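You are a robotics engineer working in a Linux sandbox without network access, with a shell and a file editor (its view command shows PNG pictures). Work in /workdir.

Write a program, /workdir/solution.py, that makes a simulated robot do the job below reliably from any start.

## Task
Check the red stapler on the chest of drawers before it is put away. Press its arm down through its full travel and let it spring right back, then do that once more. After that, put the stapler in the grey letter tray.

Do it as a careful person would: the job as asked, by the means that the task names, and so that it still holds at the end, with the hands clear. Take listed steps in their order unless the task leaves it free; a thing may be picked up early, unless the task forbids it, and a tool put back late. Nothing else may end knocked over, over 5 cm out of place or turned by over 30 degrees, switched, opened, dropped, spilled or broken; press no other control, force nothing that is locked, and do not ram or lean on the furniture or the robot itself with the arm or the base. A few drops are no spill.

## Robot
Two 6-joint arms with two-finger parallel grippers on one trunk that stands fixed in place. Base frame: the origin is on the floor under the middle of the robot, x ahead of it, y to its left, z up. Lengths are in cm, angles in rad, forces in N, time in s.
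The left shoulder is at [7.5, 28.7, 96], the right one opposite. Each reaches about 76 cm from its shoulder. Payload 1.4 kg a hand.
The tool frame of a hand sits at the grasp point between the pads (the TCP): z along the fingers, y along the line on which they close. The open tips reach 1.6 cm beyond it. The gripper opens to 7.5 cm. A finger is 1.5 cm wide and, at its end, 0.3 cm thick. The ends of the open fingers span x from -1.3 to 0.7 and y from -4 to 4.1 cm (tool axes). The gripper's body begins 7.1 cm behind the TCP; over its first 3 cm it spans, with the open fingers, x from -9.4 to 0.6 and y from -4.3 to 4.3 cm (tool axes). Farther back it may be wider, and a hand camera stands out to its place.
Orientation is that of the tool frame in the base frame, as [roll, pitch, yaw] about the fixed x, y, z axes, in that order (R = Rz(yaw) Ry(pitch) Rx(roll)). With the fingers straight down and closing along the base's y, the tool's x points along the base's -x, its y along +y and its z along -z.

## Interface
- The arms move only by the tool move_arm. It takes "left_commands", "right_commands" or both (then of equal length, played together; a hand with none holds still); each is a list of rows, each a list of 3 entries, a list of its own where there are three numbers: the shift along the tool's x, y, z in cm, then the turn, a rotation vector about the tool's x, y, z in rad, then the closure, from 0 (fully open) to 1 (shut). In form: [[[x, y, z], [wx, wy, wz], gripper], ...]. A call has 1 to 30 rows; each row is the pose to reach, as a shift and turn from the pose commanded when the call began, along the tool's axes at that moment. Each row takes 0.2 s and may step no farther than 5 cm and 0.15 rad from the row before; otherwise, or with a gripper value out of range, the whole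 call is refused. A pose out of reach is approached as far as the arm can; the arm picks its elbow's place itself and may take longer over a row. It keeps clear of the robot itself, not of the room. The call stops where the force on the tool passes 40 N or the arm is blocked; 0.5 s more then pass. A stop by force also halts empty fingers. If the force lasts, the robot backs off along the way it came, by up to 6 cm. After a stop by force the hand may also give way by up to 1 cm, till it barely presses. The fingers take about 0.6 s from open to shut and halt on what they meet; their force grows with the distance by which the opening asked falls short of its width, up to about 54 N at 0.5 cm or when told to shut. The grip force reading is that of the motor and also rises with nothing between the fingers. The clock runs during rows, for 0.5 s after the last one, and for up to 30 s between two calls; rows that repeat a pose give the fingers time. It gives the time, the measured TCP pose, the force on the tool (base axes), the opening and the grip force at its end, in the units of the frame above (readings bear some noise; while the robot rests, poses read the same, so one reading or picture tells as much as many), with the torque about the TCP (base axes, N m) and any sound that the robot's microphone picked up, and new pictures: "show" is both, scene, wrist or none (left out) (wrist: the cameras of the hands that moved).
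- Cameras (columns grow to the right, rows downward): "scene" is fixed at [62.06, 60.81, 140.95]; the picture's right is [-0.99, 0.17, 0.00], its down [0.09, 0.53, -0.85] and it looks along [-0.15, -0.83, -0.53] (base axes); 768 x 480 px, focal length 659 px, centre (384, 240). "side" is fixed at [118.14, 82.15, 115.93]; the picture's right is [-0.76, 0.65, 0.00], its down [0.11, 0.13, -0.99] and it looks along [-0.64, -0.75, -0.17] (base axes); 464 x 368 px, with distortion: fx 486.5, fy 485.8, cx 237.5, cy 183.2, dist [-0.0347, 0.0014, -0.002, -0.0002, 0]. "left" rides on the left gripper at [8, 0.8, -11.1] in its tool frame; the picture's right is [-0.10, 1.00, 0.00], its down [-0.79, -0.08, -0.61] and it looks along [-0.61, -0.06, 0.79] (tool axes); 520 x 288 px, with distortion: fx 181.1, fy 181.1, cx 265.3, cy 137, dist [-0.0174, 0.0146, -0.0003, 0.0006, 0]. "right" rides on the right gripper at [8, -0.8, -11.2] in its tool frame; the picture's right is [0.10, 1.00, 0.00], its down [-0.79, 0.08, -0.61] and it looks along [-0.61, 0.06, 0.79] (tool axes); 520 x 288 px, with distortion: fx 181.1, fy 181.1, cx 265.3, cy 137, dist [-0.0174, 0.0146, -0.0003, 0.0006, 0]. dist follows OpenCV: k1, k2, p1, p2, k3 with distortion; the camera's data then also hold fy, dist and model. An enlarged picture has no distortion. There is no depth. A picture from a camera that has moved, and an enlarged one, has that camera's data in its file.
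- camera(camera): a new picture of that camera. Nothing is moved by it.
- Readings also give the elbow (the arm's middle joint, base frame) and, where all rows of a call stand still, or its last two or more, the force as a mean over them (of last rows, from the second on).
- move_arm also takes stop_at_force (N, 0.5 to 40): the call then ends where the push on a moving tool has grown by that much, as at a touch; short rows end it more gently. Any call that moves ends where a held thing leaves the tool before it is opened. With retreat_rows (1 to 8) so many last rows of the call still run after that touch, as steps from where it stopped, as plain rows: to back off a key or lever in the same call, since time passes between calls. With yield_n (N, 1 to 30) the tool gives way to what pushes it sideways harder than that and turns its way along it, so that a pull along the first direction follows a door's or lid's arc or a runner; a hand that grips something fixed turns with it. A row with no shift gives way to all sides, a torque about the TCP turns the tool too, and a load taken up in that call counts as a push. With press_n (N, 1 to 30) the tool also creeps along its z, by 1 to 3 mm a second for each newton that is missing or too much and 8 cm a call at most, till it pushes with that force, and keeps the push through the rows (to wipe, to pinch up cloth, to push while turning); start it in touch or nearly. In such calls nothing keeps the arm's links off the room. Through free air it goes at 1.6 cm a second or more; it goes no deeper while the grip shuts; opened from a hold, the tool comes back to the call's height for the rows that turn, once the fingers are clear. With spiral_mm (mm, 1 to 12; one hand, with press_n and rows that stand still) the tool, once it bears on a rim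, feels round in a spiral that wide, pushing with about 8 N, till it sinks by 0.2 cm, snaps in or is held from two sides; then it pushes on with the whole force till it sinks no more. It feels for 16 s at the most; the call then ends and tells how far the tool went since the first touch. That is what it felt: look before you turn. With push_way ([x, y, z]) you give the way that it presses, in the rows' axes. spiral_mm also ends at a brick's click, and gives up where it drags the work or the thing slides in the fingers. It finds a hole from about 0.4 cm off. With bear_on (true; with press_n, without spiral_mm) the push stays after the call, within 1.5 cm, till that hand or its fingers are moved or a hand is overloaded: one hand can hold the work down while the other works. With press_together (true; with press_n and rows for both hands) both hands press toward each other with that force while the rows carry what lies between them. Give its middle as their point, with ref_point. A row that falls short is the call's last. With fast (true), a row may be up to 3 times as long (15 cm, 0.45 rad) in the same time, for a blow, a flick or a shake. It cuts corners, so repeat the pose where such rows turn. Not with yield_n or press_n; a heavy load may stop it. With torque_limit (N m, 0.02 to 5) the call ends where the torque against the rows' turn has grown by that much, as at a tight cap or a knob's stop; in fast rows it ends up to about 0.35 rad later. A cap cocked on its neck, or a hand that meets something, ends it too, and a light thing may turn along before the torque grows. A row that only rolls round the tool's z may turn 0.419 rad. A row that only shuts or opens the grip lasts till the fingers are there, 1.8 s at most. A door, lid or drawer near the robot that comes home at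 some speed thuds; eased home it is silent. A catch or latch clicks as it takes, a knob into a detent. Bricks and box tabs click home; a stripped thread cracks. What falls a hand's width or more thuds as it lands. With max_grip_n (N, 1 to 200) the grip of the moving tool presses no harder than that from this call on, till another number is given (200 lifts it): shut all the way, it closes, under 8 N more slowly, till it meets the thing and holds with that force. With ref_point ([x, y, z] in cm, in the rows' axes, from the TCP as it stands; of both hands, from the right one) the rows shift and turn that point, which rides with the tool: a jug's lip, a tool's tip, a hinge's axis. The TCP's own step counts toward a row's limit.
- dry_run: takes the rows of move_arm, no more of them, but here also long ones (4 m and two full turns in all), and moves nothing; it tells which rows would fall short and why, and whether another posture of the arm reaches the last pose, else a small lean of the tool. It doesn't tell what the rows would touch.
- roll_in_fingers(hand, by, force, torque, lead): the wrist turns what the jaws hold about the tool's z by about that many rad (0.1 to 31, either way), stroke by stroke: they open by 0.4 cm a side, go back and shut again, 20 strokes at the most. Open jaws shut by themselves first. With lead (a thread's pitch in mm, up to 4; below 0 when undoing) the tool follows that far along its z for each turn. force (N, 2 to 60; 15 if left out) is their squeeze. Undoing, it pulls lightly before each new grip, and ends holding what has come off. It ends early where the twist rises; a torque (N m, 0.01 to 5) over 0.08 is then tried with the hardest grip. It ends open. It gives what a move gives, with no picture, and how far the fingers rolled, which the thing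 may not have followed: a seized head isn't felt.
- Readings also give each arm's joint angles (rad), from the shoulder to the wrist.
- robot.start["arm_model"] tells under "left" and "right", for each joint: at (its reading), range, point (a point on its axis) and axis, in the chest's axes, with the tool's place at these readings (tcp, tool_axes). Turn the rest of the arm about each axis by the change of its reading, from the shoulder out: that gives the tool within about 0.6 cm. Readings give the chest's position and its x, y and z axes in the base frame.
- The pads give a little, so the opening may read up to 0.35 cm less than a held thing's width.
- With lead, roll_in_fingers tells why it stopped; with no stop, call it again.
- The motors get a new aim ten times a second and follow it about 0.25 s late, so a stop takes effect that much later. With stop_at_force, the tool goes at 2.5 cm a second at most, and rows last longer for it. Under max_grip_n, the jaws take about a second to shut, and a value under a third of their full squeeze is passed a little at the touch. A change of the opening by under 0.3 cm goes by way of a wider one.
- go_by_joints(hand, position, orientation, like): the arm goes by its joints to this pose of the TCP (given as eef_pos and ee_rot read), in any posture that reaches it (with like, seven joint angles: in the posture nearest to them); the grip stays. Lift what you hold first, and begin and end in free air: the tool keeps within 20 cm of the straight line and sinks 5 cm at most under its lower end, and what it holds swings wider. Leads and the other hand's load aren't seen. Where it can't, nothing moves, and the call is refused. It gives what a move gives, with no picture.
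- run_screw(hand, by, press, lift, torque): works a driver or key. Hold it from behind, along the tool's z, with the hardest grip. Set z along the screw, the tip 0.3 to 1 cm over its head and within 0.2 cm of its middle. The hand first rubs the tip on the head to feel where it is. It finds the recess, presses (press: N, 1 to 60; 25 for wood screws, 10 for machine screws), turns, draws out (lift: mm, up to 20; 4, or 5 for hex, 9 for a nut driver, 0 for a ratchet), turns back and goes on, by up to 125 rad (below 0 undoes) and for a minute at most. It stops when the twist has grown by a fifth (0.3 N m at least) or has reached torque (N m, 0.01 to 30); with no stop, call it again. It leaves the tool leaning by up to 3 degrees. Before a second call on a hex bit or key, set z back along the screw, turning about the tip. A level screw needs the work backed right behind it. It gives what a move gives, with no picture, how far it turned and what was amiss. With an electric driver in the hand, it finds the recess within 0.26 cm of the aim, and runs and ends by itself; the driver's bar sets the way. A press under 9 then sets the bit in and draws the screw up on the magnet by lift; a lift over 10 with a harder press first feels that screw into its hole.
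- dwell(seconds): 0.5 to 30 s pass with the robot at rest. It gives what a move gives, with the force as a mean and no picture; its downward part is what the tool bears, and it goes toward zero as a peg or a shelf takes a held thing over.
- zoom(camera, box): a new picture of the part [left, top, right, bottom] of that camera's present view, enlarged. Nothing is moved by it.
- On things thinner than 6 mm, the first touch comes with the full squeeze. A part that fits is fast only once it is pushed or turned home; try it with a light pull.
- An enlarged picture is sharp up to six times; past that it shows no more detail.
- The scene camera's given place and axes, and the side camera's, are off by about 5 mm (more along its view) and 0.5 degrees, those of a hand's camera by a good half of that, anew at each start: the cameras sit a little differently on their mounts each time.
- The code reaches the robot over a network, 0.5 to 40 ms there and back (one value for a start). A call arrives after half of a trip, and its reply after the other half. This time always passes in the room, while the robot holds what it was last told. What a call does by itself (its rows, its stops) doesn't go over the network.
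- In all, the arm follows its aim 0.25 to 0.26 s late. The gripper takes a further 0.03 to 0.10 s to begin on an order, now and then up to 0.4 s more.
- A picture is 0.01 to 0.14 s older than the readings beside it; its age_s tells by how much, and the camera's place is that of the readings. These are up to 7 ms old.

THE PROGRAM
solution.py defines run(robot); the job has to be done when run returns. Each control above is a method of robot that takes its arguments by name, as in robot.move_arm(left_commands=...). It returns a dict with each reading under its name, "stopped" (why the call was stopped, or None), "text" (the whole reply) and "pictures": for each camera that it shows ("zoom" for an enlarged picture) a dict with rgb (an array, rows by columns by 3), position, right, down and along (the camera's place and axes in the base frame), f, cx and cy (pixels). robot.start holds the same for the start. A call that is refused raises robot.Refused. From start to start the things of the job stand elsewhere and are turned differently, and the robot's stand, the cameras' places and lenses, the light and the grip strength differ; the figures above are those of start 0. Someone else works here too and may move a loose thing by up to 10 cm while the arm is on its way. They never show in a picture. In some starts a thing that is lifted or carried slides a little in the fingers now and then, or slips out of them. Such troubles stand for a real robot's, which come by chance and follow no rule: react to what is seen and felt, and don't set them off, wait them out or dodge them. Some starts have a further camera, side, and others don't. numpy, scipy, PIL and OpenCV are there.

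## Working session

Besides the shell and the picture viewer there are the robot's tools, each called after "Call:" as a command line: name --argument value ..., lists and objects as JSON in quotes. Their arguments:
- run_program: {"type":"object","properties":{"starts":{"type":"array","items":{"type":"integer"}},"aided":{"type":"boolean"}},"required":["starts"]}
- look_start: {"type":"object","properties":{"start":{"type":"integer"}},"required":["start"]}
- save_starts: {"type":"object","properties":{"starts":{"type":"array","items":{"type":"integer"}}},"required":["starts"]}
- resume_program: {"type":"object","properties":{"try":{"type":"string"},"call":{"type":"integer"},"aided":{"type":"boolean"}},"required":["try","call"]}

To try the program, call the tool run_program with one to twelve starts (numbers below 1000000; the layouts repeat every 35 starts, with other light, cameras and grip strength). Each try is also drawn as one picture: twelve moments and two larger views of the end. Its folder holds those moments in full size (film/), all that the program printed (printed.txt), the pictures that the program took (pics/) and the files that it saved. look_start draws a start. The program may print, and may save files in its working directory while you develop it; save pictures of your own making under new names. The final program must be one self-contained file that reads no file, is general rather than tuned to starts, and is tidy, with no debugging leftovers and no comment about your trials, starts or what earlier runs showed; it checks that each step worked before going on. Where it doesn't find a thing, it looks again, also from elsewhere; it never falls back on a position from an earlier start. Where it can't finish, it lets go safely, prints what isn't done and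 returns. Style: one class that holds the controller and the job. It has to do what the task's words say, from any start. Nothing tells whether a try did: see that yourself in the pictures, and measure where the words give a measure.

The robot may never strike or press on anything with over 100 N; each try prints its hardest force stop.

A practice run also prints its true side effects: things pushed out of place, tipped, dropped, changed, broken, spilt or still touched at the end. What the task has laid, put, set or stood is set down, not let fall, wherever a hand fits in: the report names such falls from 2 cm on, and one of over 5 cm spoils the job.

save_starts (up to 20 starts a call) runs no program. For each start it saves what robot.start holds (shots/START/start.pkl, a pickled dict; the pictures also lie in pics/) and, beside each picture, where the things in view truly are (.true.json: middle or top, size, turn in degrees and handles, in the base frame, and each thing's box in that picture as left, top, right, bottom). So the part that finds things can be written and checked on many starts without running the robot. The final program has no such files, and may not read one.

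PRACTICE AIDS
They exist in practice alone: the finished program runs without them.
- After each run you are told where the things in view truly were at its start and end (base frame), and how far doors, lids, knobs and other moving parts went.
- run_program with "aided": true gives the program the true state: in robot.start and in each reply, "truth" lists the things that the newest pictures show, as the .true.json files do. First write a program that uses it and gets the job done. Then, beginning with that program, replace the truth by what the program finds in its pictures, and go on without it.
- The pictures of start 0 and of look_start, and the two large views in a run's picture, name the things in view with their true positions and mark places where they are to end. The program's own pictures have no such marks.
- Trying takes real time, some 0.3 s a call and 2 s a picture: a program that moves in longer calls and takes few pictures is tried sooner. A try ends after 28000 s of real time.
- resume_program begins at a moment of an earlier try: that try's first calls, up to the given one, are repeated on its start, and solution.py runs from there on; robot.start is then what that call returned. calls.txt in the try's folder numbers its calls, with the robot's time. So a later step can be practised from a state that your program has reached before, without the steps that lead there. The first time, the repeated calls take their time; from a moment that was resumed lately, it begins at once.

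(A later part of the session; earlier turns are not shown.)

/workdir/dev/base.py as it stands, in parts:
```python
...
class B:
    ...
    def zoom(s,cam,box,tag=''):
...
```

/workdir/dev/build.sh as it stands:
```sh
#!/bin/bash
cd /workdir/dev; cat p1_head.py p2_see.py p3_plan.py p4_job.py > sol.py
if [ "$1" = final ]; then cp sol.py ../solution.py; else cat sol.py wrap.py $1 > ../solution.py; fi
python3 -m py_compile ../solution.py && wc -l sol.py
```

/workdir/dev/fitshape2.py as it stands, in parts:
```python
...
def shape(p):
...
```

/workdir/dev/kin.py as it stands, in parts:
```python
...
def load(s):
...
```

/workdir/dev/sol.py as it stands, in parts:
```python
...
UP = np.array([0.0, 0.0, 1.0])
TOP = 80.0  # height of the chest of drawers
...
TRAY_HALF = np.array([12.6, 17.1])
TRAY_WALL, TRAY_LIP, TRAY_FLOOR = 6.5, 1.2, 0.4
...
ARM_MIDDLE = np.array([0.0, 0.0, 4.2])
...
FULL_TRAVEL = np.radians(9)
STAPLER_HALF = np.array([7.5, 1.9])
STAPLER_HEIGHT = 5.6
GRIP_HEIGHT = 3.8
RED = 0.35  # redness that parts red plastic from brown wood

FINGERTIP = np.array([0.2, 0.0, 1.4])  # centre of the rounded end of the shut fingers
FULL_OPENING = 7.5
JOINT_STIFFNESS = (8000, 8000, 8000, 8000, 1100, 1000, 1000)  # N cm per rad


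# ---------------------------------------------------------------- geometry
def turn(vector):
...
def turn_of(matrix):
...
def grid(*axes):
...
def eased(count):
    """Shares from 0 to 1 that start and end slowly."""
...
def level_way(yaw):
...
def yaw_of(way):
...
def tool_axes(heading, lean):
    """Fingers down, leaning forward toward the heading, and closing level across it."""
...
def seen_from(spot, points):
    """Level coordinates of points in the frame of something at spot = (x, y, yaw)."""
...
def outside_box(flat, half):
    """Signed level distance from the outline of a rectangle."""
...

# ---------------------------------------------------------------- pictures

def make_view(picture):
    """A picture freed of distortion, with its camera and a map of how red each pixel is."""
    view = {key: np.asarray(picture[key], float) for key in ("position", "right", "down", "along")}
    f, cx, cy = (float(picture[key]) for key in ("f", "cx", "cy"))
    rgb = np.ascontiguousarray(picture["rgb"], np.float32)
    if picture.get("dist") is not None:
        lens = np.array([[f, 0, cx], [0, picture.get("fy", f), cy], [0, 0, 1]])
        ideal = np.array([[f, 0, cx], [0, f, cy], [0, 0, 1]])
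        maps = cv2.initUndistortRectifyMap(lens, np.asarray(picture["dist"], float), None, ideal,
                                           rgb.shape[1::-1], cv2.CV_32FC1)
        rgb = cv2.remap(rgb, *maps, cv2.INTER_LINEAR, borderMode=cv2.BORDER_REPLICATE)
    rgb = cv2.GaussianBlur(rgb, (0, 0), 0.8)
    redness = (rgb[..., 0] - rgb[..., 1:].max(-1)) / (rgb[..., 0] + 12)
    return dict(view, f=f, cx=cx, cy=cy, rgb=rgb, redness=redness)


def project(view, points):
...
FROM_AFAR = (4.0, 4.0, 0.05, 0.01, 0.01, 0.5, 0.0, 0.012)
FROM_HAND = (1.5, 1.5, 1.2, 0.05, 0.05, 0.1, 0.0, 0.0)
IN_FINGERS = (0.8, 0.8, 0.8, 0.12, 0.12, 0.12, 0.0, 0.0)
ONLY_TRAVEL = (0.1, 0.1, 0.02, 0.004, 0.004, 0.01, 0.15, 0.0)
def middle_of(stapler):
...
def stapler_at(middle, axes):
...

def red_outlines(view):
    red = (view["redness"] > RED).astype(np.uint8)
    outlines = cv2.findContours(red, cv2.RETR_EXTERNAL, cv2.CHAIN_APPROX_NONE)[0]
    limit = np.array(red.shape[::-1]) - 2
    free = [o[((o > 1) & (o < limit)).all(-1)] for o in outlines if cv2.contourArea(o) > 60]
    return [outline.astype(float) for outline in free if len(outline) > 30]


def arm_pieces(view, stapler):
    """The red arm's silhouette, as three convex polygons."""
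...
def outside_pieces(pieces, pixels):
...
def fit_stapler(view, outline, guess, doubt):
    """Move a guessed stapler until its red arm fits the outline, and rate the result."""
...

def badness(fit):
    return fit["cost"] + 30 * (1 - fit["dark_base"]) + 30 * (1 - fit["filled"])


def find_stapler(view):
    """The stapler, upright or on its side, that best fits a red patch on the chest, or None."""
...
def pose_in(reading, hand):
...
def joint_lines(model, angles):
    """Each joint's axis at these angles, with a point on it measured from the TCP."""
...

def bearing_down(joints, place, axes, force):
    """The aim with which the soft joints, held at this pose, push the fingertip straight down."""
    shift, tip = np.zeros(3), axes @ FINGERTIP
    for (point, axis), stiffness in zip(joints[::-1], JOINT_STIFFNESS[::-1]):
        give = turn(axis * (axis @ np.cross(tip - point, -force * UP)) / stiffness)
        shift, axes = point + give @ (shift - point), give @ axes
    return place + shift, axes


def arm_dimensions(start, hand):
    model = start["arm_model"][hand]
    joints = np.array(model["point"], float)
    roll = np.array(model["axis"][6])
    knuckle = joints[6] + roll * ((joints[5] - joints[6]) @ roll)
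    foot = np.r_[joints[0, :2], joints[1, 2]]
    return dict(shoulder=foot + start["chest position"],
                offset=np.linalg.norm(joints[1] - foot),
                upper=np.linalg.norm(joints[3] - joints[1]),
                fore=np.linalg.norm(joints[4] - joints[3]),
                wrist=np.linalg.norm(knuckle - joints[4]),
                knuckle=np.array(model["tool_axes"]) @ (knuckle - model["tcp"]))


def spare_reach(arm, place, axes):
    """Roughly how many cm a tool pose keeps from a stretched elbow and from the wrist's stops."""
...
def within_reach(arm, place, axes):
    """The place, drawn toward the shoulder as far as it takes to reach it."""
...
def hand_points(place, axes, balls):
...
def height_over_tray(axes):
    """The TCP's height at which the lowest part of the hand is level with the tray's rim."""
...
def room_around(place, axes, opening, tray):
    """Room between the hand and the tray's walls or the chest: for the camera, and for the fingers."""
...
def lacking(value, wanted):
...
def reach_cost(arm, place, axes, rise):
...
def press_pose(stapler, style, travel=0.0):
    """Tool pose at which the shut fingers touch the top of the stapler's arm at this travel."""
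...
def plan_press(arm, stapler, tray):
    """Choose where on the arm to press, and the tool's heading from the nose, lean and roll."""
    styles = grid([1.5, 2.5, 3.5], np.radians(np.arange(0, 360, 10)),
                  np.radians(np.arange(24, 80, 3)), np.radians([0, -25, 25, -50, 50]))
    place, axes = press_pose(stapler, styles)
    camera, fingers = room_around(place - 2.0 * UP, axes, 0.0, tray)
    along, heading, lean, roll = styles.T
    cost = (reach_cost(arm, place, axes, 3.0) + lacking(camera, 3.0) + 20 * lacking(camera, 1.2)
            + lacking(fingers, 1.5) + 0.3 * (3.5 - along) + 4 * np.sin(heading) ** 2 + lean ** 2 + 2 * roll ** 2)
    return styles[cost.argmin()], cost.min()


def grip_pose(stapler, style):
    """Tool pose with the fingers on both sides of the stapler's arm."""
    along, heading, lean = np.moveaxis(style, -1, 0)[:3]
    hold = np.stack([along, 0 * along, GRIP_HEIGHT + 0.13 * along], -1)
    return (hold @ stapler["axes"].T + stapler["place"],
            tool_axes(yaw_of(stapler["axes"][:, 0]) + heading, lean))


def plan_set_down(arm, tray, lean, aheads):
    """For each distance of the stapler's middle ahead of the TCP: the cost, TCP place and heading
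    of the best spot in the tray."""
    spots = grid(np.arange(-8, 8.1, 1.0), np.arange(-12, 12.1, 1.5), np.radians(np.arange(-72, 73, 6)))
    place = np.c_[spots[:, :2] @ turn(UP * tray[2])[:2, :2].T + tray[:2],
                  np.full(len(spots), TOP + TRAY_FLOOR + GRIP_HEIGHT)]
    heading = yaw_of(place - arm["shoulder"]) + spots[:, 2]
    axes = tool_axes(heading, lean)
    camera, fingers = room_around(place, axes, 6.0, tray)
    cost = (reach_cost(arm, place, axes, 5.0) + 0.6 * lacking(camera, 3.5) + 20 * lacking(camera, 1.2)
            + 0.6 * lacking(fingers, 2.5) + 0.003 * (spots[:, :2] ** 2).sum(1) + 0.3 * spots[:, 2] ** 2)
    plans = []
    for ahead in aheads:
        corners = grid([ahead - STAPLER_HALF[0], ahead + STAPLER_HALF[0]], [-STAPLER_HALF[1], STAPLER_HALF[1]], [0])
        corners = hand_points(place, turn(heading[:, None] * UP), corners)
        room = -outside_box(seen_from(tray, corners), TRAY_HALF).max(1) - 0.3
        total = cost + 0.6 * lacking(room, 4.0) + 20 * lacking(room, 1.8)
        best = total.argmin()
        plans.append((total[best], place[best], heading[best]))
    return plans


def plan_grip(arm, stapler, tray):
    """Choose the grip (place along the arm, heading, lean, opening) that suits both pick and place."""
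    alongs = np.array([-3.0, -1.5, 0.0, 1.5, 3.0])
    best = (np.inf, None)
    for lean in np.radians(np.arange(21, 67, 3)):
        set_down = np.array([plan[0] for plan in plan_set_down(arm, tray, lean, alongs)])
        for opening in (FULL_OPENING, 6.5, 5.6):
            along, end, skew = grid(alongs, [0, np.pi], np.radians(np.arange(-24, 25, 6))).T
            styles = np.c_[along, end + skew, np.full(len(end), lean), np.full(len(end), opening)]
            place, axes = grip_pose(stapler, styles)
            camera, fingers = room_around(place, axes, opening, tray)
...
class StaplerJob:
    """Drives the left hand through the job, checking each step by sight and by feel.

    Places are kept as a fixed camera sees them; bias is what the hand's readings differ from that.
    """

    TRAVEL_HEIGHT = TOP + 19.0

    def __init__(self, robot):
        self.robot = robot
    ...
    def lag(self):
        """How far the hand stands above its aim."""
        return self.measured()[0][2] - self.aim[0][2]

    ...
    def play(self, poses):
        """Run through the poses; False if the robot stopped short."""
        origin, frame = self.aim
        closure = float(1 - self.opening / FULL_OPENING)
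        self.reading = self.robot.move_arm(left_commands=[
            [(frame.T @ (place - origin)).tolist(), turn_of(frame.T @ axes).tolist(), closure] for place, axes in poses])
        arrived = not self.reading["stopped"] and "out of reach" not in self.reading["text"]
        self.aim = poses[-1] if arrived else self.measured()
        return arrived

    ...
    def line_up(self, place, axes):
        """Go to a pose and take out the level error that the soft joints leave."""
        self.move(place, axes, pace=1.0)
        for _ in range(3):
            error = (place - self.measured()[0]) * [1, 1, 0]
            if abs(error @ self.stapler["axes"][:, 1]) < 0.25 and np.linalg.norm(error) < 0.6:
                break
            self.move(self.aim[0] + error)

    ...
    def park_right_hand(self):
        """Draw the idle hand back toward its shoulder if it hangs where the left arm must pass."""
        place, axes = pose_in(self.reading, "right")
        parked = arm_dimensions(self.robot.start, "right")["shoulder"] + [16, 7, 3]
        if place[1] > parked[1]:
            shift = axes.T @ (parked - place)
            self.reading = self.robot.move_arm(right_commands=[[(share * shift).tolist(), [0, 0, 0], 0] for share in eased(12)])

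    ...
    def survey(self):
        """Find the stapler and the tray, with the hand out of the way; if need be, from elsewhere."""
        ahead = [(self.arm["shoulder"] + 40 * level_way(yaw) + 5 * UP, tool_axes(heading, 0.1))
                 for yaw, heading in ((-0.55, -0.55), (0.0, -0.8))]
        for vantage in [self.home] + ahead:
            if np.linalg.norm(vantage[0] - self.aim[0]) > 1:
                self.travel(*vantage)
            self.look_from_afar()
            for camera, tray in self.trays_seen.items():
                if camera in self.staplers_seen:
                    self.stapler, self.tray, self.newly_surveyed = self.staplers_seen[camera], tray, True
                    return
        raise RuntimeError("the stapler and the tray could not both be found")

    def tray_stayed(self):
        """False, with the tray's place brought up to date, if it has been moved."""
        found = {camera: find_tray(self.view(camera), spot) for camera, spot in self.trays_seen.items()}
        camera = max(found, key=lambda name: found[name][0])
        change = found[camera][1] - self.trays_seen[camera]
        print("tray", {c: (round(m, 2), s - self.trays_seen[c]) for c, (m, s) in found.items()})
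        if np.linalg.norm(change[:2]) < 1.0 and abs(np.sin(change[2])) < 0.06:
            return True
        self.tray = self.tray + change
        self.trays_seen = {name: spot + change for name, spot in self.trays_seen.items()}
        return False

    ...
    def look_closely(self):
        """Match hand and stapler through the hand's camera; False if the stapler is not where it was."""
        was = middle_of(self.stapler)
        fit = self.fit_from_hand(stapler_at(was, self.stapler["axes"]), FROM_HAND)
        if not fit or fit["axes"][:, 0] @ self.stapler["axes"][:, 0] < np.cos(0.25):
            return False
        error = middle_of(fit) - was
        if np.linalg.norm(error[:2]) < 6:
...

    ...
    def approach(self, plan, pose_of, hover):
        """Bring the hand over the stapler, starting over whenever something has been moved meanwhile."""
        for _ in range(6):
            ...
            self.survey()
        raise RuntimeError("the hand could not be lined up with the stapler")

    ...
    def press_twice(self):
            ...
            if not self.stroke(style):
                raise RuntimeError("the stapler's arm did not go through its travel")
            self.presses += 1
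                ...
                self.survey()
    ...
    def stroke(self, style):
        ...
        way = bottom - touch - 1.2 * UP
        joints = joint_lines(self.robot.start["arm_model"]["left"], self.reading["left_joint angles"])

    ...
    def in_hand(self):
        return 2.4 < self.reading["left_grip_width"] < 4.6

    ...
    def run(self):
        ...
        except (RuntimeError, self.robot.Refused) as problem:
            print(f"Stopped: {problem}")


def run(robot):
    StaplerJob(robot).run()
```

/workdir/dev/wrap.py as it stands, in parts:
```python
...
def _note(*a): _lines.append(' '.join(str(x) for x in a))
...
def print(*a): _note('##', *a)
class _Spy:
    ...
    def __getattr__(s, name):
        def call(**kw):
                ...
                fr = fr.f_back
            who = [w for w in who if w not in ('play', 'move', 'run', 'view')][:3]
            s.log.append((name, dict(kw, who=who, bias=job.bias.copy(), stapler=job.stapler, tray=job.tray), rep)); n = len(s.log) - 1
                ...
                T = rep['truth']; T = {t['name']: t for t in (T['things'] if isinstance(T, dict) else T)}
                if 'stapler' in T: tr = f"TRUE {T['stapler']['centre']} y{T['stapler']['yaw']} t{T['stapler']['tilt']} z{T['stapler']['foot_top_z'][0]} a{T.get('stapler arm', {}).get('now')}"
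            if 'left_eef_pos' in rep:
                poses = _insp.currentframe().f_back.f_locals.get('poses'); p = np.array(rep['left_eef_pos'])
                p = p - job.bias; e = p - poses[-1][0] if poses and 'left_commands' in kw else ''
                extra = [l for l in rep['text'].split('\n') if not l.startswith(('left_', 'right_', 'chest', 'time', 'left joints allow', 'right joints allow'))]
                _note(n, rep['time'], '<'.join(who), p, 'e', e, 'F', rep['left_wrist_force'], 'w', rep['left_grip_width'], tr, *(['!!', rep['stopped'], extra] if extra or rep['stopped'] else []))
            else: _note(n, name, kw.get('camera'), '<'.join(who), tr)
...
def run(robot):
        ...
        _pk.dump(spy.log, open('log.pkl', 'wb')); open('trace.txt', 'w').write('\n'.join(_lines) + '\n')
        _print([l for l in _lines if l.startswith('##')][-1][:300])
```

```bash
cd /workdir/dev && python3 - <<'EOF'
h=open('p1_head.py').read()
h=h.replace('''STAPLER_HEIGHT = 5.6
GRIP_HEIGHT = 3.8
''','''STAPLER_WEIGHT = 2.3
''')
h=h.replace('''  # N cm per rad
''','''  # N cm per rad
JOINT_GIVE = 0.122  # a joint that trails its aim by much more counts as blocked
''')
open('p1_head.py','w').write(h)
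p=open('p3_plan.py').read()
a=p.index('def bearing_down');b=p.index('def arm_dimensions')
p=p[:a]+'''def give_per_newton(joints, axes):
    """The angle by which each soft joint trails its aim when the fingertip pushes down."""
    return np.array([axis @ np.cross(UP, axes @ FINGERTIP - point) for point, axis in joints]) / JOINT_STIFFNESS


def bearing_down(joints, place, axes, force):
    """The command with which the hand, standing at this pose, pushes straight down with that force."""
    shift = np.zeros(3)
    for (point, axis), angle in zip(joints[::-1], force * give_per_newton(joints, axes)[::-1]):
        give = turn(angle * axis)
        shift, axes = point + give @ (shift - point), give @ axes
    return place + shift, axes


'''+p[b:]
p=p.replace("styles = grid([1.5, 2.5, 3.5], np","styles = grid([1.75, 2.5, 3.25, 4.0], np")
p=p.replace("0.3 * (3.5 - along)","0.5 * (4.0 - along) ** 2")
a=p.index('def grip_pose')
p=p[:a]+'''def grip_pose(stapler, style):
    """Tool pose with the fingers on both sides of the stapler's arm."""
    along, heading, lean, height = np.moveaxis(style, -1, 0)[:4]
    return (np.stack([along, 0 * along, height], -1) @ stapler["axes"].T + stapler["place"],
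            tool_axes(yaw_of(stapler["axes"][:, 0]) + heading, lean))


def plan_set_down(arm, tray, lean, height, aheads):
    """For each distance of the stapler's middle ahead of the TCP: the cost and the tool pose
    of the best spot in the tray."""
    spots = grid(np.arange(-8, 8.1, 1.0), np.arange(-12, 12.1, 1.5), np.radians(np.arange(-72, 73, 8)))
    place = np.c_[spots[:, :2] @ turn(UP * tray[2])[:2, :2].T + tray[:2],
                  np.full(len(spots), TOP + TRAY_FLOOR + height)]
    heading = yaw_of(place - arm["shoulder"]) + spots[:, 2]
    axes = tool_axes(heading, lean)
    camera, fingers = room_around(place, axes, 6.0, tray)
    cost = (reach_cost(arm, place, axes, 5.0) + 0.6 * lacking(camera, 3.5) + 20 * lacking(camera, 1.2)
            + 0.6 * lacking(fingers, 2.5) + 0.003 * (spots[:, :2] ** 2).sum(1) + 0.3 * spots[:, 2] ** 2)
    plans = []
    for ahead in aheads:
        corners = grid([-1, 1], [-1, 1], [0]) * np.r_[STAPLER_HALF, 0] + [ahead, 0, 0]
        corners = hand_points(place, turn(heading[:, None] * UP), corners)
        room = -outside_box(seen_from(tray, corners), TRAY_HALF).max(1) - 0.3
        total = cost + 0.6 * lacking(room, 4.0) + 20 * lacking(room, 1.8)
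        best = total.argmin()
        plans.append((total[best], place[best], axes[best]))
    return plans


def plan_grip(arm, stapler, tray):
    """Choose the grip (place along the arm, heading, lean, height, opening) that suits both pick and place."""
    alongs = np.array([-3.0, -1.5, 0.0, 1.5, 3.0])
    along, end, skew, raised = grid(alongs, [0, np.pi], np.radians(np.arange(-24, 25, 6)), [0, 0.5, 1.0]).T
    height = 2.9 + raised * (1 + 0.13 * along)
    best = (np.inf, None)
    for lean in np.radians(np.arange(21, 67, 3)):
        set_down = np.array([plan[0] for plan in plan_set_down(arm, tray, lean, 3.4, alongs)])
        for opening in (FULL_OPENING, 6.5, 5.6):
            styles = np.c_[along, end + skew, np.full(len(end), lean), height, np.full(len(end), opening)]
            place, axes = grip_pose(stapler, styles)
            camera, fingers = room_around(place, axes, opening, tray)
            play = opening / 2 * np.cos(skew) - 2.2 * np.abs(np.sin(skew)) - STAPLER_HALF[1]
            cost = (reach_cost(arm, place, axes, 5.0) + lacking(camera, 2.8) + 20 * lacking(camera, 1.0)
                    + 2 * lacking(fingers, 1.0) + lacking(play, 1.8) + 20 * lacking(play, 0.7) + 12 * skew ** 2
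                    + 0.12 * along ** 2 + 0.5 * lean ** 2 + 0.5 * raised
                    + np.interp(-along * np.cos(end), alongs, set_down))
            if cost.min() < best[0]:
                best = (cost.min(), styles[cost.argmin()])
    return best[1], best[0]
'''
open('p3_plan.py','w').write(p)
EOF
cat > p4_job.py <<'EOF'


# ---------------------------------------------------------------- the job

class StaplerJob:
    """Drives the left hand through the job, checking each step by sight and by feel."""

    TRAVEL_HEIGHT = TOP + 19.0

    def __init__(self, robot):
        self.robot = robot
        self.reading = robot.start
        self.cameras = [name for name in ("scene", "side") if name in robot.start["pictures"]]
        self.arm = arm_dimensions(robot.start, "left")
        self.bias = np.zeros(3)  # the hand's readings less the places that the fixed camera gives
        self.home = self.command = self.aim = pose_in(robot.start, "left")
        self.effort = 0.0  # downward push that the command holds beyond the aim
        self.adrift = False  # after a stop, the command is only roughly known
        self.opening = FULL_OPENING
        self.stapler = self.tray = None
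        self.staplers_seen, self.trays_seen = {}, {}
        self.newly_surveyed = False
        self.slope = 0.0  # of the stapler's arm at the last close look
        self.held = None  # the stapler in the tool frame
        self.hold_error = np.zeros(3)
        self.presses = 0

    # ------------------------------------------------------------ moving

    def measured(self):
        place, axes = pose_in(self.reading, "left")
        return place - self.bias, axes

    def tip_height(self):
        place, axes = self.measured()
        return place[2] + axes[2] @ FINGERTIP

    def lag(self):
        """How far the hand stands above its aim."""
        return self.measured()[0][2] - self.aim[0][2]

    def joints(self):
        return joint_lines(self.robot.start["arm_model"]["left"], self.reading["left_joint angles"])

    def add_bias(self, error):
        self.bias = self.bias + error
        self.aim = (self.aim[0] - error, self.aim[1])
        self.arm["shoulder"] = self.arm["shoulder"] - error

    def play(self, steps):
        """Run through the steps (place, axes, effort); False if the robot stopped short."""
        joints, (origin, frame) = self.joints(), self.command
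        commands = [bearing_down(joints, place + self.bias, axes, effort) for place, axes, effort in steps]
        closure = float(1 - self.opening / FULL_OPENING)
        self.reading = self.robot.move_arm(left_commands=[
            [(frame.T @ (place - origin)).tolist(), turn_of(frame.T @ axes).tolist(), closure]
            for place, axes in commands])
        if self.reading["stopped"] or "out of reach" in self.reading["text"]:
            self.command, self.aim, self.effort = pose_in(self.reading, "left"), self.measured(), 0.0
            self.adrift = True
            return False
        self.command, self.aim, self.effort = commands[-1], steps[-1][:2], steps[-1][2]
        return True

    def move(self, place, axes=None, effort=None, pace=1.2):
        """Ease along a straight line, kept within reach, at about pace cm or N a row."""
        (origin, frame), push = self.aim, self.effort
        swing = np.zeros(3) if axes is None else turn_of(axes @ frame.T)
        more = 0.0 if effort is None else effort - push
        rows = int(max((np.linalg.norm(place - origin) + abs(more)) / pace, np.linalg.norm(swing) / 0.06)) + 3
        legs = -(-rows // 30)
        for leg in range(legs):
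            steps = []
            for share in (leg + eased(-(-rows // legs))) / legs:
                turned = turn(share * swing) @ frame
                reached = within_reach(self.arm, origin + share * (place - origin), turned)
                steps.append((reached, turned, push + share * more))
            if not self.play(steps):
                return False
        return True

    def rise(self, by, **how):
        return self.move(self.aim[0] + by * UP, **how)

    def travel(self, place, axes):
        """Go to a pose by way of a height at which the hand clears what stands on the chest."""
        near = np.linalg.norm((place - self.aim[0])[:2]) < 10 and np.linalg.norm(turn_of(axes @ self.aim[1].T)) < 0.6
        height = height_over_tray(self.aim[1]) + 2.5 if near else self.TRAVEL_HEIGHT
        if height > self.aim[0][2] + 1:
            self.rise(height - self.aim[0][2])
        self.move(np.r_[place[:2], max(height, place[2])], axes, pace=1.2 if near else 2.0)
        if height > place[2]:
            self.move(place, axes)

    def line_up(self, place, axes):
        """Go to a pose and take out the level error that the soft joints leave."""
        if self.adrift:
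            self.reading = self.robot.go_by_joints(
                hand="left", position=self.command[0].tolist(), like=self.reading["left_joint angles"],
                orientation=Rotation.from_matrix(self.command[1]).as_euler("xyz").tolist())
            self.adrift = False
        self.move(place, axes, pace=0.8)
        for _ in range(3):
            error = (place - self.measured()[0]) * [1, 1, 0]
            if abs(error @ self.stapler["axes"][:, 1]) < 0.25 and np.linalg.norm(error) < 0.6:
                break
            self.move(self.aim[0] + error)

    def set_opening(self, opening):
        self.opening = opening
        self.play([(*self.aim, self.effort)] * 4)

    def park_right_hand(self):
        """Draw the idle hand back toward its shoulder if it hangs where the left arm must pass."""
        place, axes = pose_in(self.reading, "right")
        parked = arm_dimensions(self.robot.start, "right")["shoulder"] + [16, 7, 3]
        if place[1] > parked[1]:
            rows = [[(share * axes.T @ (parked - place)).tolist(), [0, 0, 0], 0] for share in eased(12)]
            self.reading = self.robot.move_arm(right_commands=rows)

    # ------------------------------------------------------------ looking

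    def view(self, camera):
        view = make_view(self.robot.camera(camera=camera)["pictures"][camera])
        return dict(view, position=view["position"] - self.bias) if camera == "left" else view

    def close_up(self, camera, stapler):
        """An enlarged view from a fixed camera, just wide enough for the stapler."""
        picture = self.robot.start["pictures"][camera]
        half = 10.5 * picture["f"] / np.linalg.norm(middle_of(stapler) - picture["position"])
        size = np.array(picture["rgb"].shape[1::-1])
        centre = project(picture, middle_of(stapler)).clip(half, size - half)
        box = np.r_[centre - half, centre + half].round().astype(int).tolist()
        return make_view(self.robot.zoom(camera=camera, box=box)["pictures"]["zoom"])

    def look_from_afar(self):
        self.staplers_seen, self.trays_seen = {}, {}
        for camera in self.cameras:
            view = self.view(camera)
            match, tray = find_tray(view)
            if match > 0.5:
                self.trays_seen[camera] = tray
            stapler = find_stapler(view)
            if stapler:
                self.staplers_seen[camera] = find_stapler(self.close_up(camera, stapler)) or stapler

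    def survey(self):
        """Find the stapler and the tray, with the hand out of the way; if need be, from elsewhere."""
        ahead = [(self.arm["shoulder"] + 40 * level_way(yaw) + 5 * UP, tool_axes(heading, 0.1))
                 for yaw, heading in ((-0.55, -0.55), (0.0, -0.8))]
        for place, axes in [(self.home[0] - self.bias, self.home[1])] + ahead:
            if np.linalg.norm(place - self.aim[0]) > 1:
                self.travel(place, axes)
            self.look_from_afar()
            for camera, tray in self.trays_seen.items():
                if camera in self.staplers_seen:
                    self.stapler, self.tray, self.newly_surveyed = self.staplers_seen[camera], tray, True
                    return
        raise RuntimeError("the stapler and the tray could not both be found")

    def tray_stayed(self):
        """False, with the tray's place brought up to date, if it has been moved."""
        found = {camera: find_tray(self.view(camera), spot) for camera, spot in self.trays_seen.items()}
        camera = max(found, key=lambda name: found[name][0])
        change = found[camera][1] - self.trays_seen[camera]
        if np.linalg.norm(change[:2]) < 1.0 and abs(np.sin(change[2])) < 0.06:
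            return True
        self.tray = self.tray + change
        self.trays_seen = {name: spot + change for name, spot in self.trays_seen.items()}
        return False

    def fit_from_hand(self, guess, doubt):
        view = self.view("left")
        fits = [fit_stapler(view, outline, guess, doubt) for outline in red_outlines(view)]
        fits = [fit for fit in fits if fit["filled"] > 0.7 and fit["on_edge"] > 0.55]
        return min(fits, key=lambda fit: fit["cost"], default=None)

    def look_closely(self):
        """Match hand and stapler through the hand's camera; False if the stapler is not where it was."""
        was = middle_of(self.stapler)
        fit = self.fit_from_hand(stapler_at(was, self.stapler["axes"]), FROM_HAND)
        if not fit or fit["axes"][:, 0] @ self.stapler["axes"][:, 0] < np.cos(0.25):
            return False
        error = middle_of(fit) - was
        if np.linalg.norm(error[:2]) < 6:
            of_hand = error if self.newly_surveyed else error * UP
            self.add_bias(of_hand)
            self.stapler = stapler_at(was + error - of_hand, turn(UP * yaw_of(fit["axes"][:, 0])))
            self.slope, self.newly_surveyed = fit["axes"][2, 0], False
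        return np.linalg.norm(error[:2]) < 2.8

    def travel_seen(self, pressed):
        """The most travel that these fixed cameras' views show against new ones, or None if it was hidden."""
        travels = []
        for camera, view in pressed.items():
            known = self.staplers_seen[camera]
            at_rest = refit_stapler(self.close_up(camera, known), known, FROM_AFAR)
            down = at_rest and refit_stapler(view, at_rest, ONLY_TRAVEL)
            if down:
                travels.append(down["travel"])
        return max(travels, default=None)

    def choose(self, plan):
        style, cost = plan(self.arm, self.stapler, self.tray)
        return style

    def approach(self, plan, pose_of, hover):
        """Bring the hand over the stapler, starting over whenever something has been moved meanwhile."""
        for _ in range(6):
            axes = pose_of(self.stapler, self.choose(plan))[1]
            lookout = self.stapler["place"] - 3.0 * level_way(yaw_of(axes[:, 2]))
            self.opening = FULL_OPENING
            self.travel(np.r_[lookout[:2], height_over_tray(axes) + 4.0], axes)
            if self.look_closely() and self.tray_stayed():
                style = self.choose(plan)
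                self.opening = style[4] if plan is plan_grip else 0.0
                place, axes = pose_of(self.stapler, style)
                self.move(place + hover * UP, axes, pace=0.8)
                if self.look_closely():
                    return style
            self.survey()
        raise RuntimeError("the hand could not be lined up with the stapler")

    # ------------------------------------------------------------ pressing

    def press_twice(self):
        style = None
        for _ in range(5):
            if style is None:
                style = self.approach(plan_press, press_pose, 2.5)
            at_rest = self.slope
            went_through = self.stroke(style)
            in_place = self.look_closely()
            if in_place and at_rest - self.slope > FULL_TRAVEL / 2:
                raise RuntimeError("the stapler's arm did not spring back")
            self.presses += went_through
            if not in_place:
                self.survey()
            if self.presses == 2:
                return
            if not (went_through and in_place):
                style = None
        raise RuntimeError("the stapler's arm did not go through its travel")

    def stroke(self, style):
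        """Press the arm down to its stop and lift off again; True if it went all the way."""
        touch, axes = press_pose(self.stapler, style)
        bottom = press_pose(self.stapler, style, FULL_TRAVEL)[0]
        self.line_up(touch + 1.2 * UP, axes)
        correction = (self.aim[0] - touch) * [1, 1, 0]
        firm = min(10.5, JOINT_GIVE / np.abs(give_per_newton(self.joints(), axes)).max())
        heard = stalled = False
        for share in (0.85, 1.0, 1.15, 1.3):
            height = self.tip_height()
            blocked = not self.move(bottom + correction, effort=share * firm, pace=1.0)
            stalled = blocked or heard or height - self.tip_height() < 0.25
            heard = heard or "thud" in self.reading["text"]
            if stalled:
                break
        on_arm = -1.5 < self.lag() < 2.5
        pressed = {} if heard else {name: self.close_up(name, seen) for name, seen in self.staplers_seen.items()}
        self.move(touch + correction + 3.5 * UP, axes, effort=0.0, pace=1.6)
        travel = self.travel_seen(pressed)
        return bool(on_arm and stalled if travel is None else travel > 0.88 * FULL_TRAVEL)

    # ------------------------------------------------------------ putting away

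    def still_held(self):
        """Feel whether the stapler is between the fingers, and see how it sits there now."""
        if not 2.4 < self.reading["left_grip_width"] < 4.6:
            self.held = None
            return False
        fit = self.fit_from_hand(carried(self.held, *self.measured()), IN_FINGERS)
        if fit:
            self.held = relative(fit, *self.measured())
        return True

    def hold(self):
        """The lean that levels the held stapler, the TCP's height over its sole, and how far ahead its middle is."""
        fingers = self.held["axes"][2]
        along, _, height = -self.held["place"] @ self.held["axes"]
        return np.array([np.arctan2(abs(fingers[0]), -fingers[2]), height, -along * np.sign(fingers[0])]) - self.hold_error

    def grip(self):
        style = self.approach(plan_grip, grip_pose, 5.2)
        place, axes = grip_pose(self.stapler, style)
        self.line_up(place + 4.6 * UP, axes)
        self.rise(-5.0, pace=0.6)
        if self.lag() > 2.2:
            return False
        self.set_opening(0.0)
        self.held, self.hold_error = relative(self.stapler, *self.measured()), np.zeros(3)
        if self.still_held():
            height = self.measured()[0][2] - self.stapler["place"][2]
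            self.hold_error[:2] = self.hold()[:2] - [style[2], height]
        return self.held is not None

    def lift_clear(self):
        """Raise the stapler over the tray's rim, and higher again if it slides down in the fingers."""
        for _ in range(3):
            missing = TOP + TRAY_WALL + 5.0 + self.hold()[1] - self.aim[0][2]
            if missing < 0.8:
                break
            self.rise(missing, effort=-STAPLER_WEIGHT)
            if not self.still_held():
                return False
        return True

    def resting_pose(self):
        lean, height, ahead = self.hold()
        return plan_set_down(self.arm, self.tray, lean, height, [ahead])[0][1:]

    def carry(self):
        """Bring the stapler into the tray and rest it on the floor there; False if it was lost."""
        for _ in range(4):
            if not self.lift_clear():
                return False
            place, axes = self.resting_pose()
            self.move(np.r_[place[:2], self.aim[0][2]], axes, pace=1.6)
            if not self.still_held():
                return False
            if not self.tray_stayed():
                continue
            place, axes = self.resting_pose()
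            self.move(place + 2.0 * UP, axes, pace=0.9)
            if not self.still_held():
                return False
            if self.lag() < 2.0 and self.tray_stayed() and self.rest_on(TOP + TRAY_FLOOR):
                return True
        raise RuntimeError("the stapler could not be brought down in the tray")

    def rest_on(self, level):
        """Lower the stapler till its weight is taken over; False if that was not at this level."""
        self.rise(level + self.hold()[1] - self.aim[0][2], effort=0.5, pace=0.6)
        for _ in range(4):
            height = self.tip_height()
            self.rise(0.0, effort=self.effort + 0.9)
            if height - self.tip_height() < 0.35:
                break
        return self.lag() < 2.0

    def let_go(self):
        if self.held:
            left = carried(self.held, *self.measured())
            self.stapler = stapler_at(np.r_[middle_of(left)[:2], TOP + TRAY_FLOOR + ARM_MIDDLE[2]],
                                      turn(UP * yaw_of(left["axes"][:, 0])))
        self.set_opening(max(self.opening, 6.2))
        self.held = None
        self.rise(max(TOP + 13.0 - self.aim[0][2], 0.0), effort=0.0, pace=1.0)

    def lies_in_tray(self):
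        corners = grid([-1, 1], [-1, 1], [0]) * np.r_[STAPLER_HALF, 0] @ self.stapler["axes"].T + self.stapler["place"]
        return outside_box(seen_from(self.tray, corners), TRAY_HALF).max() < 0

    def put_away(self):
        for _ in range(5):
            set_down = self.grip() and self.carry()
            self.let_go()
            if set_down and self.look_closely():
                self.travel(self.home[0] - self.bias, self.home[1])
                if self.tray_stayed() and self.lies_in_tray():
                    return
            self.survey()
            if set_down and self.lies_in_tray():
                return
        raise RuntimeError("the stapler could not be carried into the tray")

    def run(self):
        try:
            self.survey()
            self.park_right_hand()
            self.press_twice()
            self.put_away()
            print("Done: the stapler was pressed twice and lies in the letter tray.")
        except (RuntimeError, self.robot.Refused) as problem:
            print(f"Stopped: {problem}")


def run(robot):
    StaplerJob(robot).run()
EOF
python3 - <<'EOF'
s=open('/workdir/dev/p2_see.py').read()
s=s.replace('''def red_outlines(view):''','''def relative(stapler, place, axes):
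    return stapler_at(axes.T @ (middle_of(stapler) - place), axes.T @ stapler["axes"])


def carried(held, place, axes):
    return stapler_at(place + axes @ middle_of(held), axes @ held["axes"])


def red_outlines(view):''')
s=s.replace('''def badness(fit):''','''def refit_stapler(view, known, doubt):
    """Fit a known stapler to all the red around it; None if too much of it is hidden."""
    pieces = arm_pieces(view, known)
    near = [outline for outline in red_outlines(view) if outside_pieces(pieces, outline).min() < 5]
    fit = fit_stapler(view, np.vstack(near), known, doubt) if near else None
    return fit if fit and fit["filled"] > 0.6 and fit["on_edge"] > 0.55 else None


def badness(fit):''')
open('/workdir/dev/p2_see.py','w').write(s)
w=open('/workdir/dev/wrap.py').read()
w=w.replace('''def run(robot):
    spy''','''_ev = []
def _spy(name, show):
    f = getattr(StaplerJob, name)
    def g(self, *a, **k):
        r = f(self, *a, **k); t = show(self, r, *a)
        _note('   >', name, r, t)
        if r is not None and np.ndim(r) == 0 and not r: _ev.append(f"{name}@{len(self.robot.log) - 1}")
        return r
    setattr(StaplerJob, name, g)
_spy('choose', lambda s, r, *a: '')
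_spy('stroke', lambda s, r, *a: _ev.append('P') or '')
_spy('tray_stayed', lambda s, r: s.tray)
_spy('look_closely', lambda s, r: s.bias)
def _h(s, r):
    if r: _ev.append(f"h{s.hold()[1]:.1f}/{np.degrees(s.hold()[0]):.0f}")
    return r and s.hold()
_spy('still_held', _h)
_spy('rest_on', lambda s, r, *a: '')
_spy('grip', lambda s, r, *a: s.hold_error)
_spy('lies_in_tray', lambda s, r: seen_from(s.tray, s.stapler['place']))
_ft = find_tray
def find_tray(*a):
    f = _ft(*a); _note('   tray', round(f[0], 2), f[1]); return f
def run(robot):
    spy''')
w=w.replace("[-1][:300])","[-1][:300].replace(': the stapler was pressed twice and lies in the letter tray.', ''), *_ev, *[f'STOP@{n}' for n, l in enumerate(spy.log) if l[2].get('stopped') or 'out of reach' in l[2].get('text', '')])")
w=w.replace("('play', 'move', 'run', 'view')][:3]","('play', 'move', 'run', 'view', 'g', '_fit', 'rise', 'fit_from_hand', 'put_away', 'press_twice')][:2]")
w=w.replace("poses = _insp.currentframe().f_back.f_locals.get('poses')","poses = _insp.currentframe().f_back.f_locals.get('steps')")
w=w.replace("'e', e, 'F', rep['left_wrist_force']","'e', e, f'E{poses[-1][2]:.1f}' if poses else '', 'Fz', rep['left_wrist_force'][2]")
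w=w.replace('''f"TRUE {T''','''f"T{T''')
open('/workdir/dev/wrap.py','w').write(w)
EOF
./build.sh && cat > tplan.py <<'EOF'
from kin import *
from sol import *
import time
np.set_printoptions(precision=1,suppress=True,linewidth=200)
for s in range(35):
    d,th=load(s);arm=arm_dimensions(d,'left');st=th['stapler'];t=th['letter tray'];t0=time.time()
    S=dict(place=np.r_[st['centre'][:2],80],axes=turn(UP*np.radians(st['yaw']+180)));tray=np.r_[t['centre'][:2],np.radians(t['yaw'])]
    a,c0=plan_press(arm,S,tray);p,R=press_pose(S,a)
    o=f"{s} P {a[0]} {np.degrees(a[1:]).round().astype(int)} c{c0:.1f} r{spare_reach(arm,p+3*UP,R):.1f} {np.array(room_around(p-2*UP,R,0,tray))}"
    g,c1=plan_grip(arm,S,tray);p,R=grip_pose(S,g)
    o+=f" G {g[0]} {np.degrees(g[1:3]).round().astype(int)} {g[3:]} c{c1:.1f} r{spare_reach(arm,p+5*UP,R):.1f} {np.array(room_around(p,R,g[4],tray))}"
    c,p,R=plan_set_down(arm,tray,g[2],g[3],[-g[0]*np.sign(np.cos(g[1]))])[0]
    if max(c0,c1,c)>1.2:print(o+f" S c{c:.1f} r{spare_reach(arm,p+5*UP,R):.1f} {np.array(room_around(p,R,6,tray))}")
print(time.time()-t0)
EOF
python3 tplan.py
```

```text
891 sol.py
0 P 4.0 [ 0 60 25] c1.6 r1.6 [2.7 2.7] G -1.5 [ 0 48] [2.9 7.5] c0.7 r1.5 [2.8 1.3] S c0.1 r8.0 [3.2 7.1]
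2 P 4.0 [180  24   0] c0.2 r2.8 [7.7 3.5] G 0.0 [180  36] [3.4 5.6] c1.9 r4.5 [3.8 0.5] S c0.2 r1.8 [3.1 6.3]
3 P 4.0 [10 57 25] c1.5 r1.8 [3.5 2. ] G -1.5 [ 6 48] [2.9 7.5] c1.6 r1.2 [2.8 1.9] S c0.5 r1.3 [3.2 6.1]
4 P 4.0 [350  60  25] c2.0 r1.2 [2.7 2.1] G -1.5 [ 0 48] [2.9 5.6] c2.3 r1.3 [2.8 0.4] S c0.1 r5.8 [3.2 6.9]
6 P 4.0 [180  39   0] c0.5 r2.6 [6.2 2.6] G -1.5 [174  51] [3.7 7.5] c2.9 r1.7 [2.8 0.5] S c1.2 r0.6 [2.7 3.1]
8 P 4.0 [190  51   0] c1.0 r1.7 [4.1 9.1] G 3.0 [192  48] [2.9 7.5] c3.7 r0.6 [2.8 5.9] S c1.2 r6.9 [2.7 1.9]
10 P 4.0 [180  48   0] c0.8 r1.6 [4.6 4.1] G 3.0 [180  51] [3.6 7.5] c2.2 r1.3 [2.7 2.7] S c0.2 r2.5 [3.1 5.5]
11 P 3.25 [340  60  25] c2.4 r1.5 [2.7 2.9] G 0.0 [-18  51] [2.9 7.5] c4.9 r0.3 [1.8 0.8] S c0.8 r1.8 [2.4 3.2]
12 P 4.0 [180  42   0] c0.5 r2.3 [6.6 7.1] G 3.0 [180  42] [2.9 7.5] c1.6 r1.7 [4.3 3.3] S c0.5 r2.8 [2.7 3.1]
14 P 4.0 [ 0 45  0] c0.6 r2.6 [5.8 2.6] G -3.0 [ 0 36] [2.9 5.6] c3.4 r4.7 [5.8 0.3] S c0.5 r3.1 [2.7 4.5]
15 P 4.0 [180  27   0] c0.2 r2.8 [7.6 2.8] G 1.5 [180  30] [3.5 6.5] c1.5 r2.0 [4.6 0.8] S c0.5 r1.9 [3.3 5.8]
16 P 4.0 [ 0 45  0] c0.6 r1.7 [5.8 2.6] G -3.0 [ 0 39] [2.9 5.6] c3.7 r5.3 [5.1 0.3] S c0.6 r2.5 [3.2 3.1]
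18 P 4.0 [180  36   0] c0.4 r2.3 [8.2 6.3] G 1.5 [180  39] [2.9 7.5] c1.4 r1.5 [5.1 3.6] S c1.2 r2.7 [2.4 4.3]
20 P 4.0 [180  33   0] c0.3 r2.5 [8.9 4.6] G 1.5 [180  36] [2.9 6.5] c1.3 r1.7 [5.8 0.8] S c0.7 r2.3 [2.7 4.7]
22 P 4.0 [350  66  50] c3.0 r1.6 [3.4 3.1] G -3.0 [-6 51] [3.5 6.5] c5.1 r1.2 [2.6 0.2] S c1.0 r6.7 [2.9 1.9]
24 P 4.0 [10 54  0] c1.0 r2.0 [3.3 5.1] G -1.5 [ 0 42] [2.9 7.5] c1.8 r1.4 [4.3 4.8] S c1.8 r4.1 [2. 4.]
26 P 4.0 [190  36   0] c0.5 r2.0 [8.2 9.5] G 3.0 [180  48] [2.9 7.5] c2.1 r4.1 [2.8 6.6] S c1.1 r2.4 [2.7 1.9]
28 P 4.0 [180  27   0] c0.3 r1.7 [9.4 5.3] G 3.0 [180  45] [2.9 7.5] c1.8 r5.3 [3.5 1.7] S c0.7 r1.8 [2.5 2.7]
29 P 4.0 [180  24   0] c0.2 r2.7 [11.1  7.9] G 1.5 [180  39] [2.9 7.5] c1.3 r7.1 [5.1 3.7] S c1.2 r1.9 [2.4 4.4]
30 P 4.0 [180  48   0] c0.7 r1.8 [5.  5.4] G 3.0 [180  51] [3.6 7.5] c3.2 r1.6 [2.7 1.9] S c1.2 r1.3 [2.7 2. ]
31 P 4.0 [180  33   0] c0.3 r2.2 [8.9 5.2] G 1.5 [180  42] [2.9 6.5] c1.9 r3.9 [4.3 1.1] S c1.8 r2.4 [2. 4.]
32 P 4.0 [190  42   0] c0.7 r1.9 [6.6 7.9] G 3.0 [186  45] [2.9 7.5] c2.2 r1.9 [3.5 3.8] S c0.8 r4.7 [2.9 2.3]
33 P 4.0 [190  45   0] c0.8 r1.8 [5.8 6.3] G 1.5 [186  51] [3.5 7.5] c1.5 r1.4 [2.6 3.6] S c0.2 r3.1 [3.  6.9]
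0.6735906600952148
```

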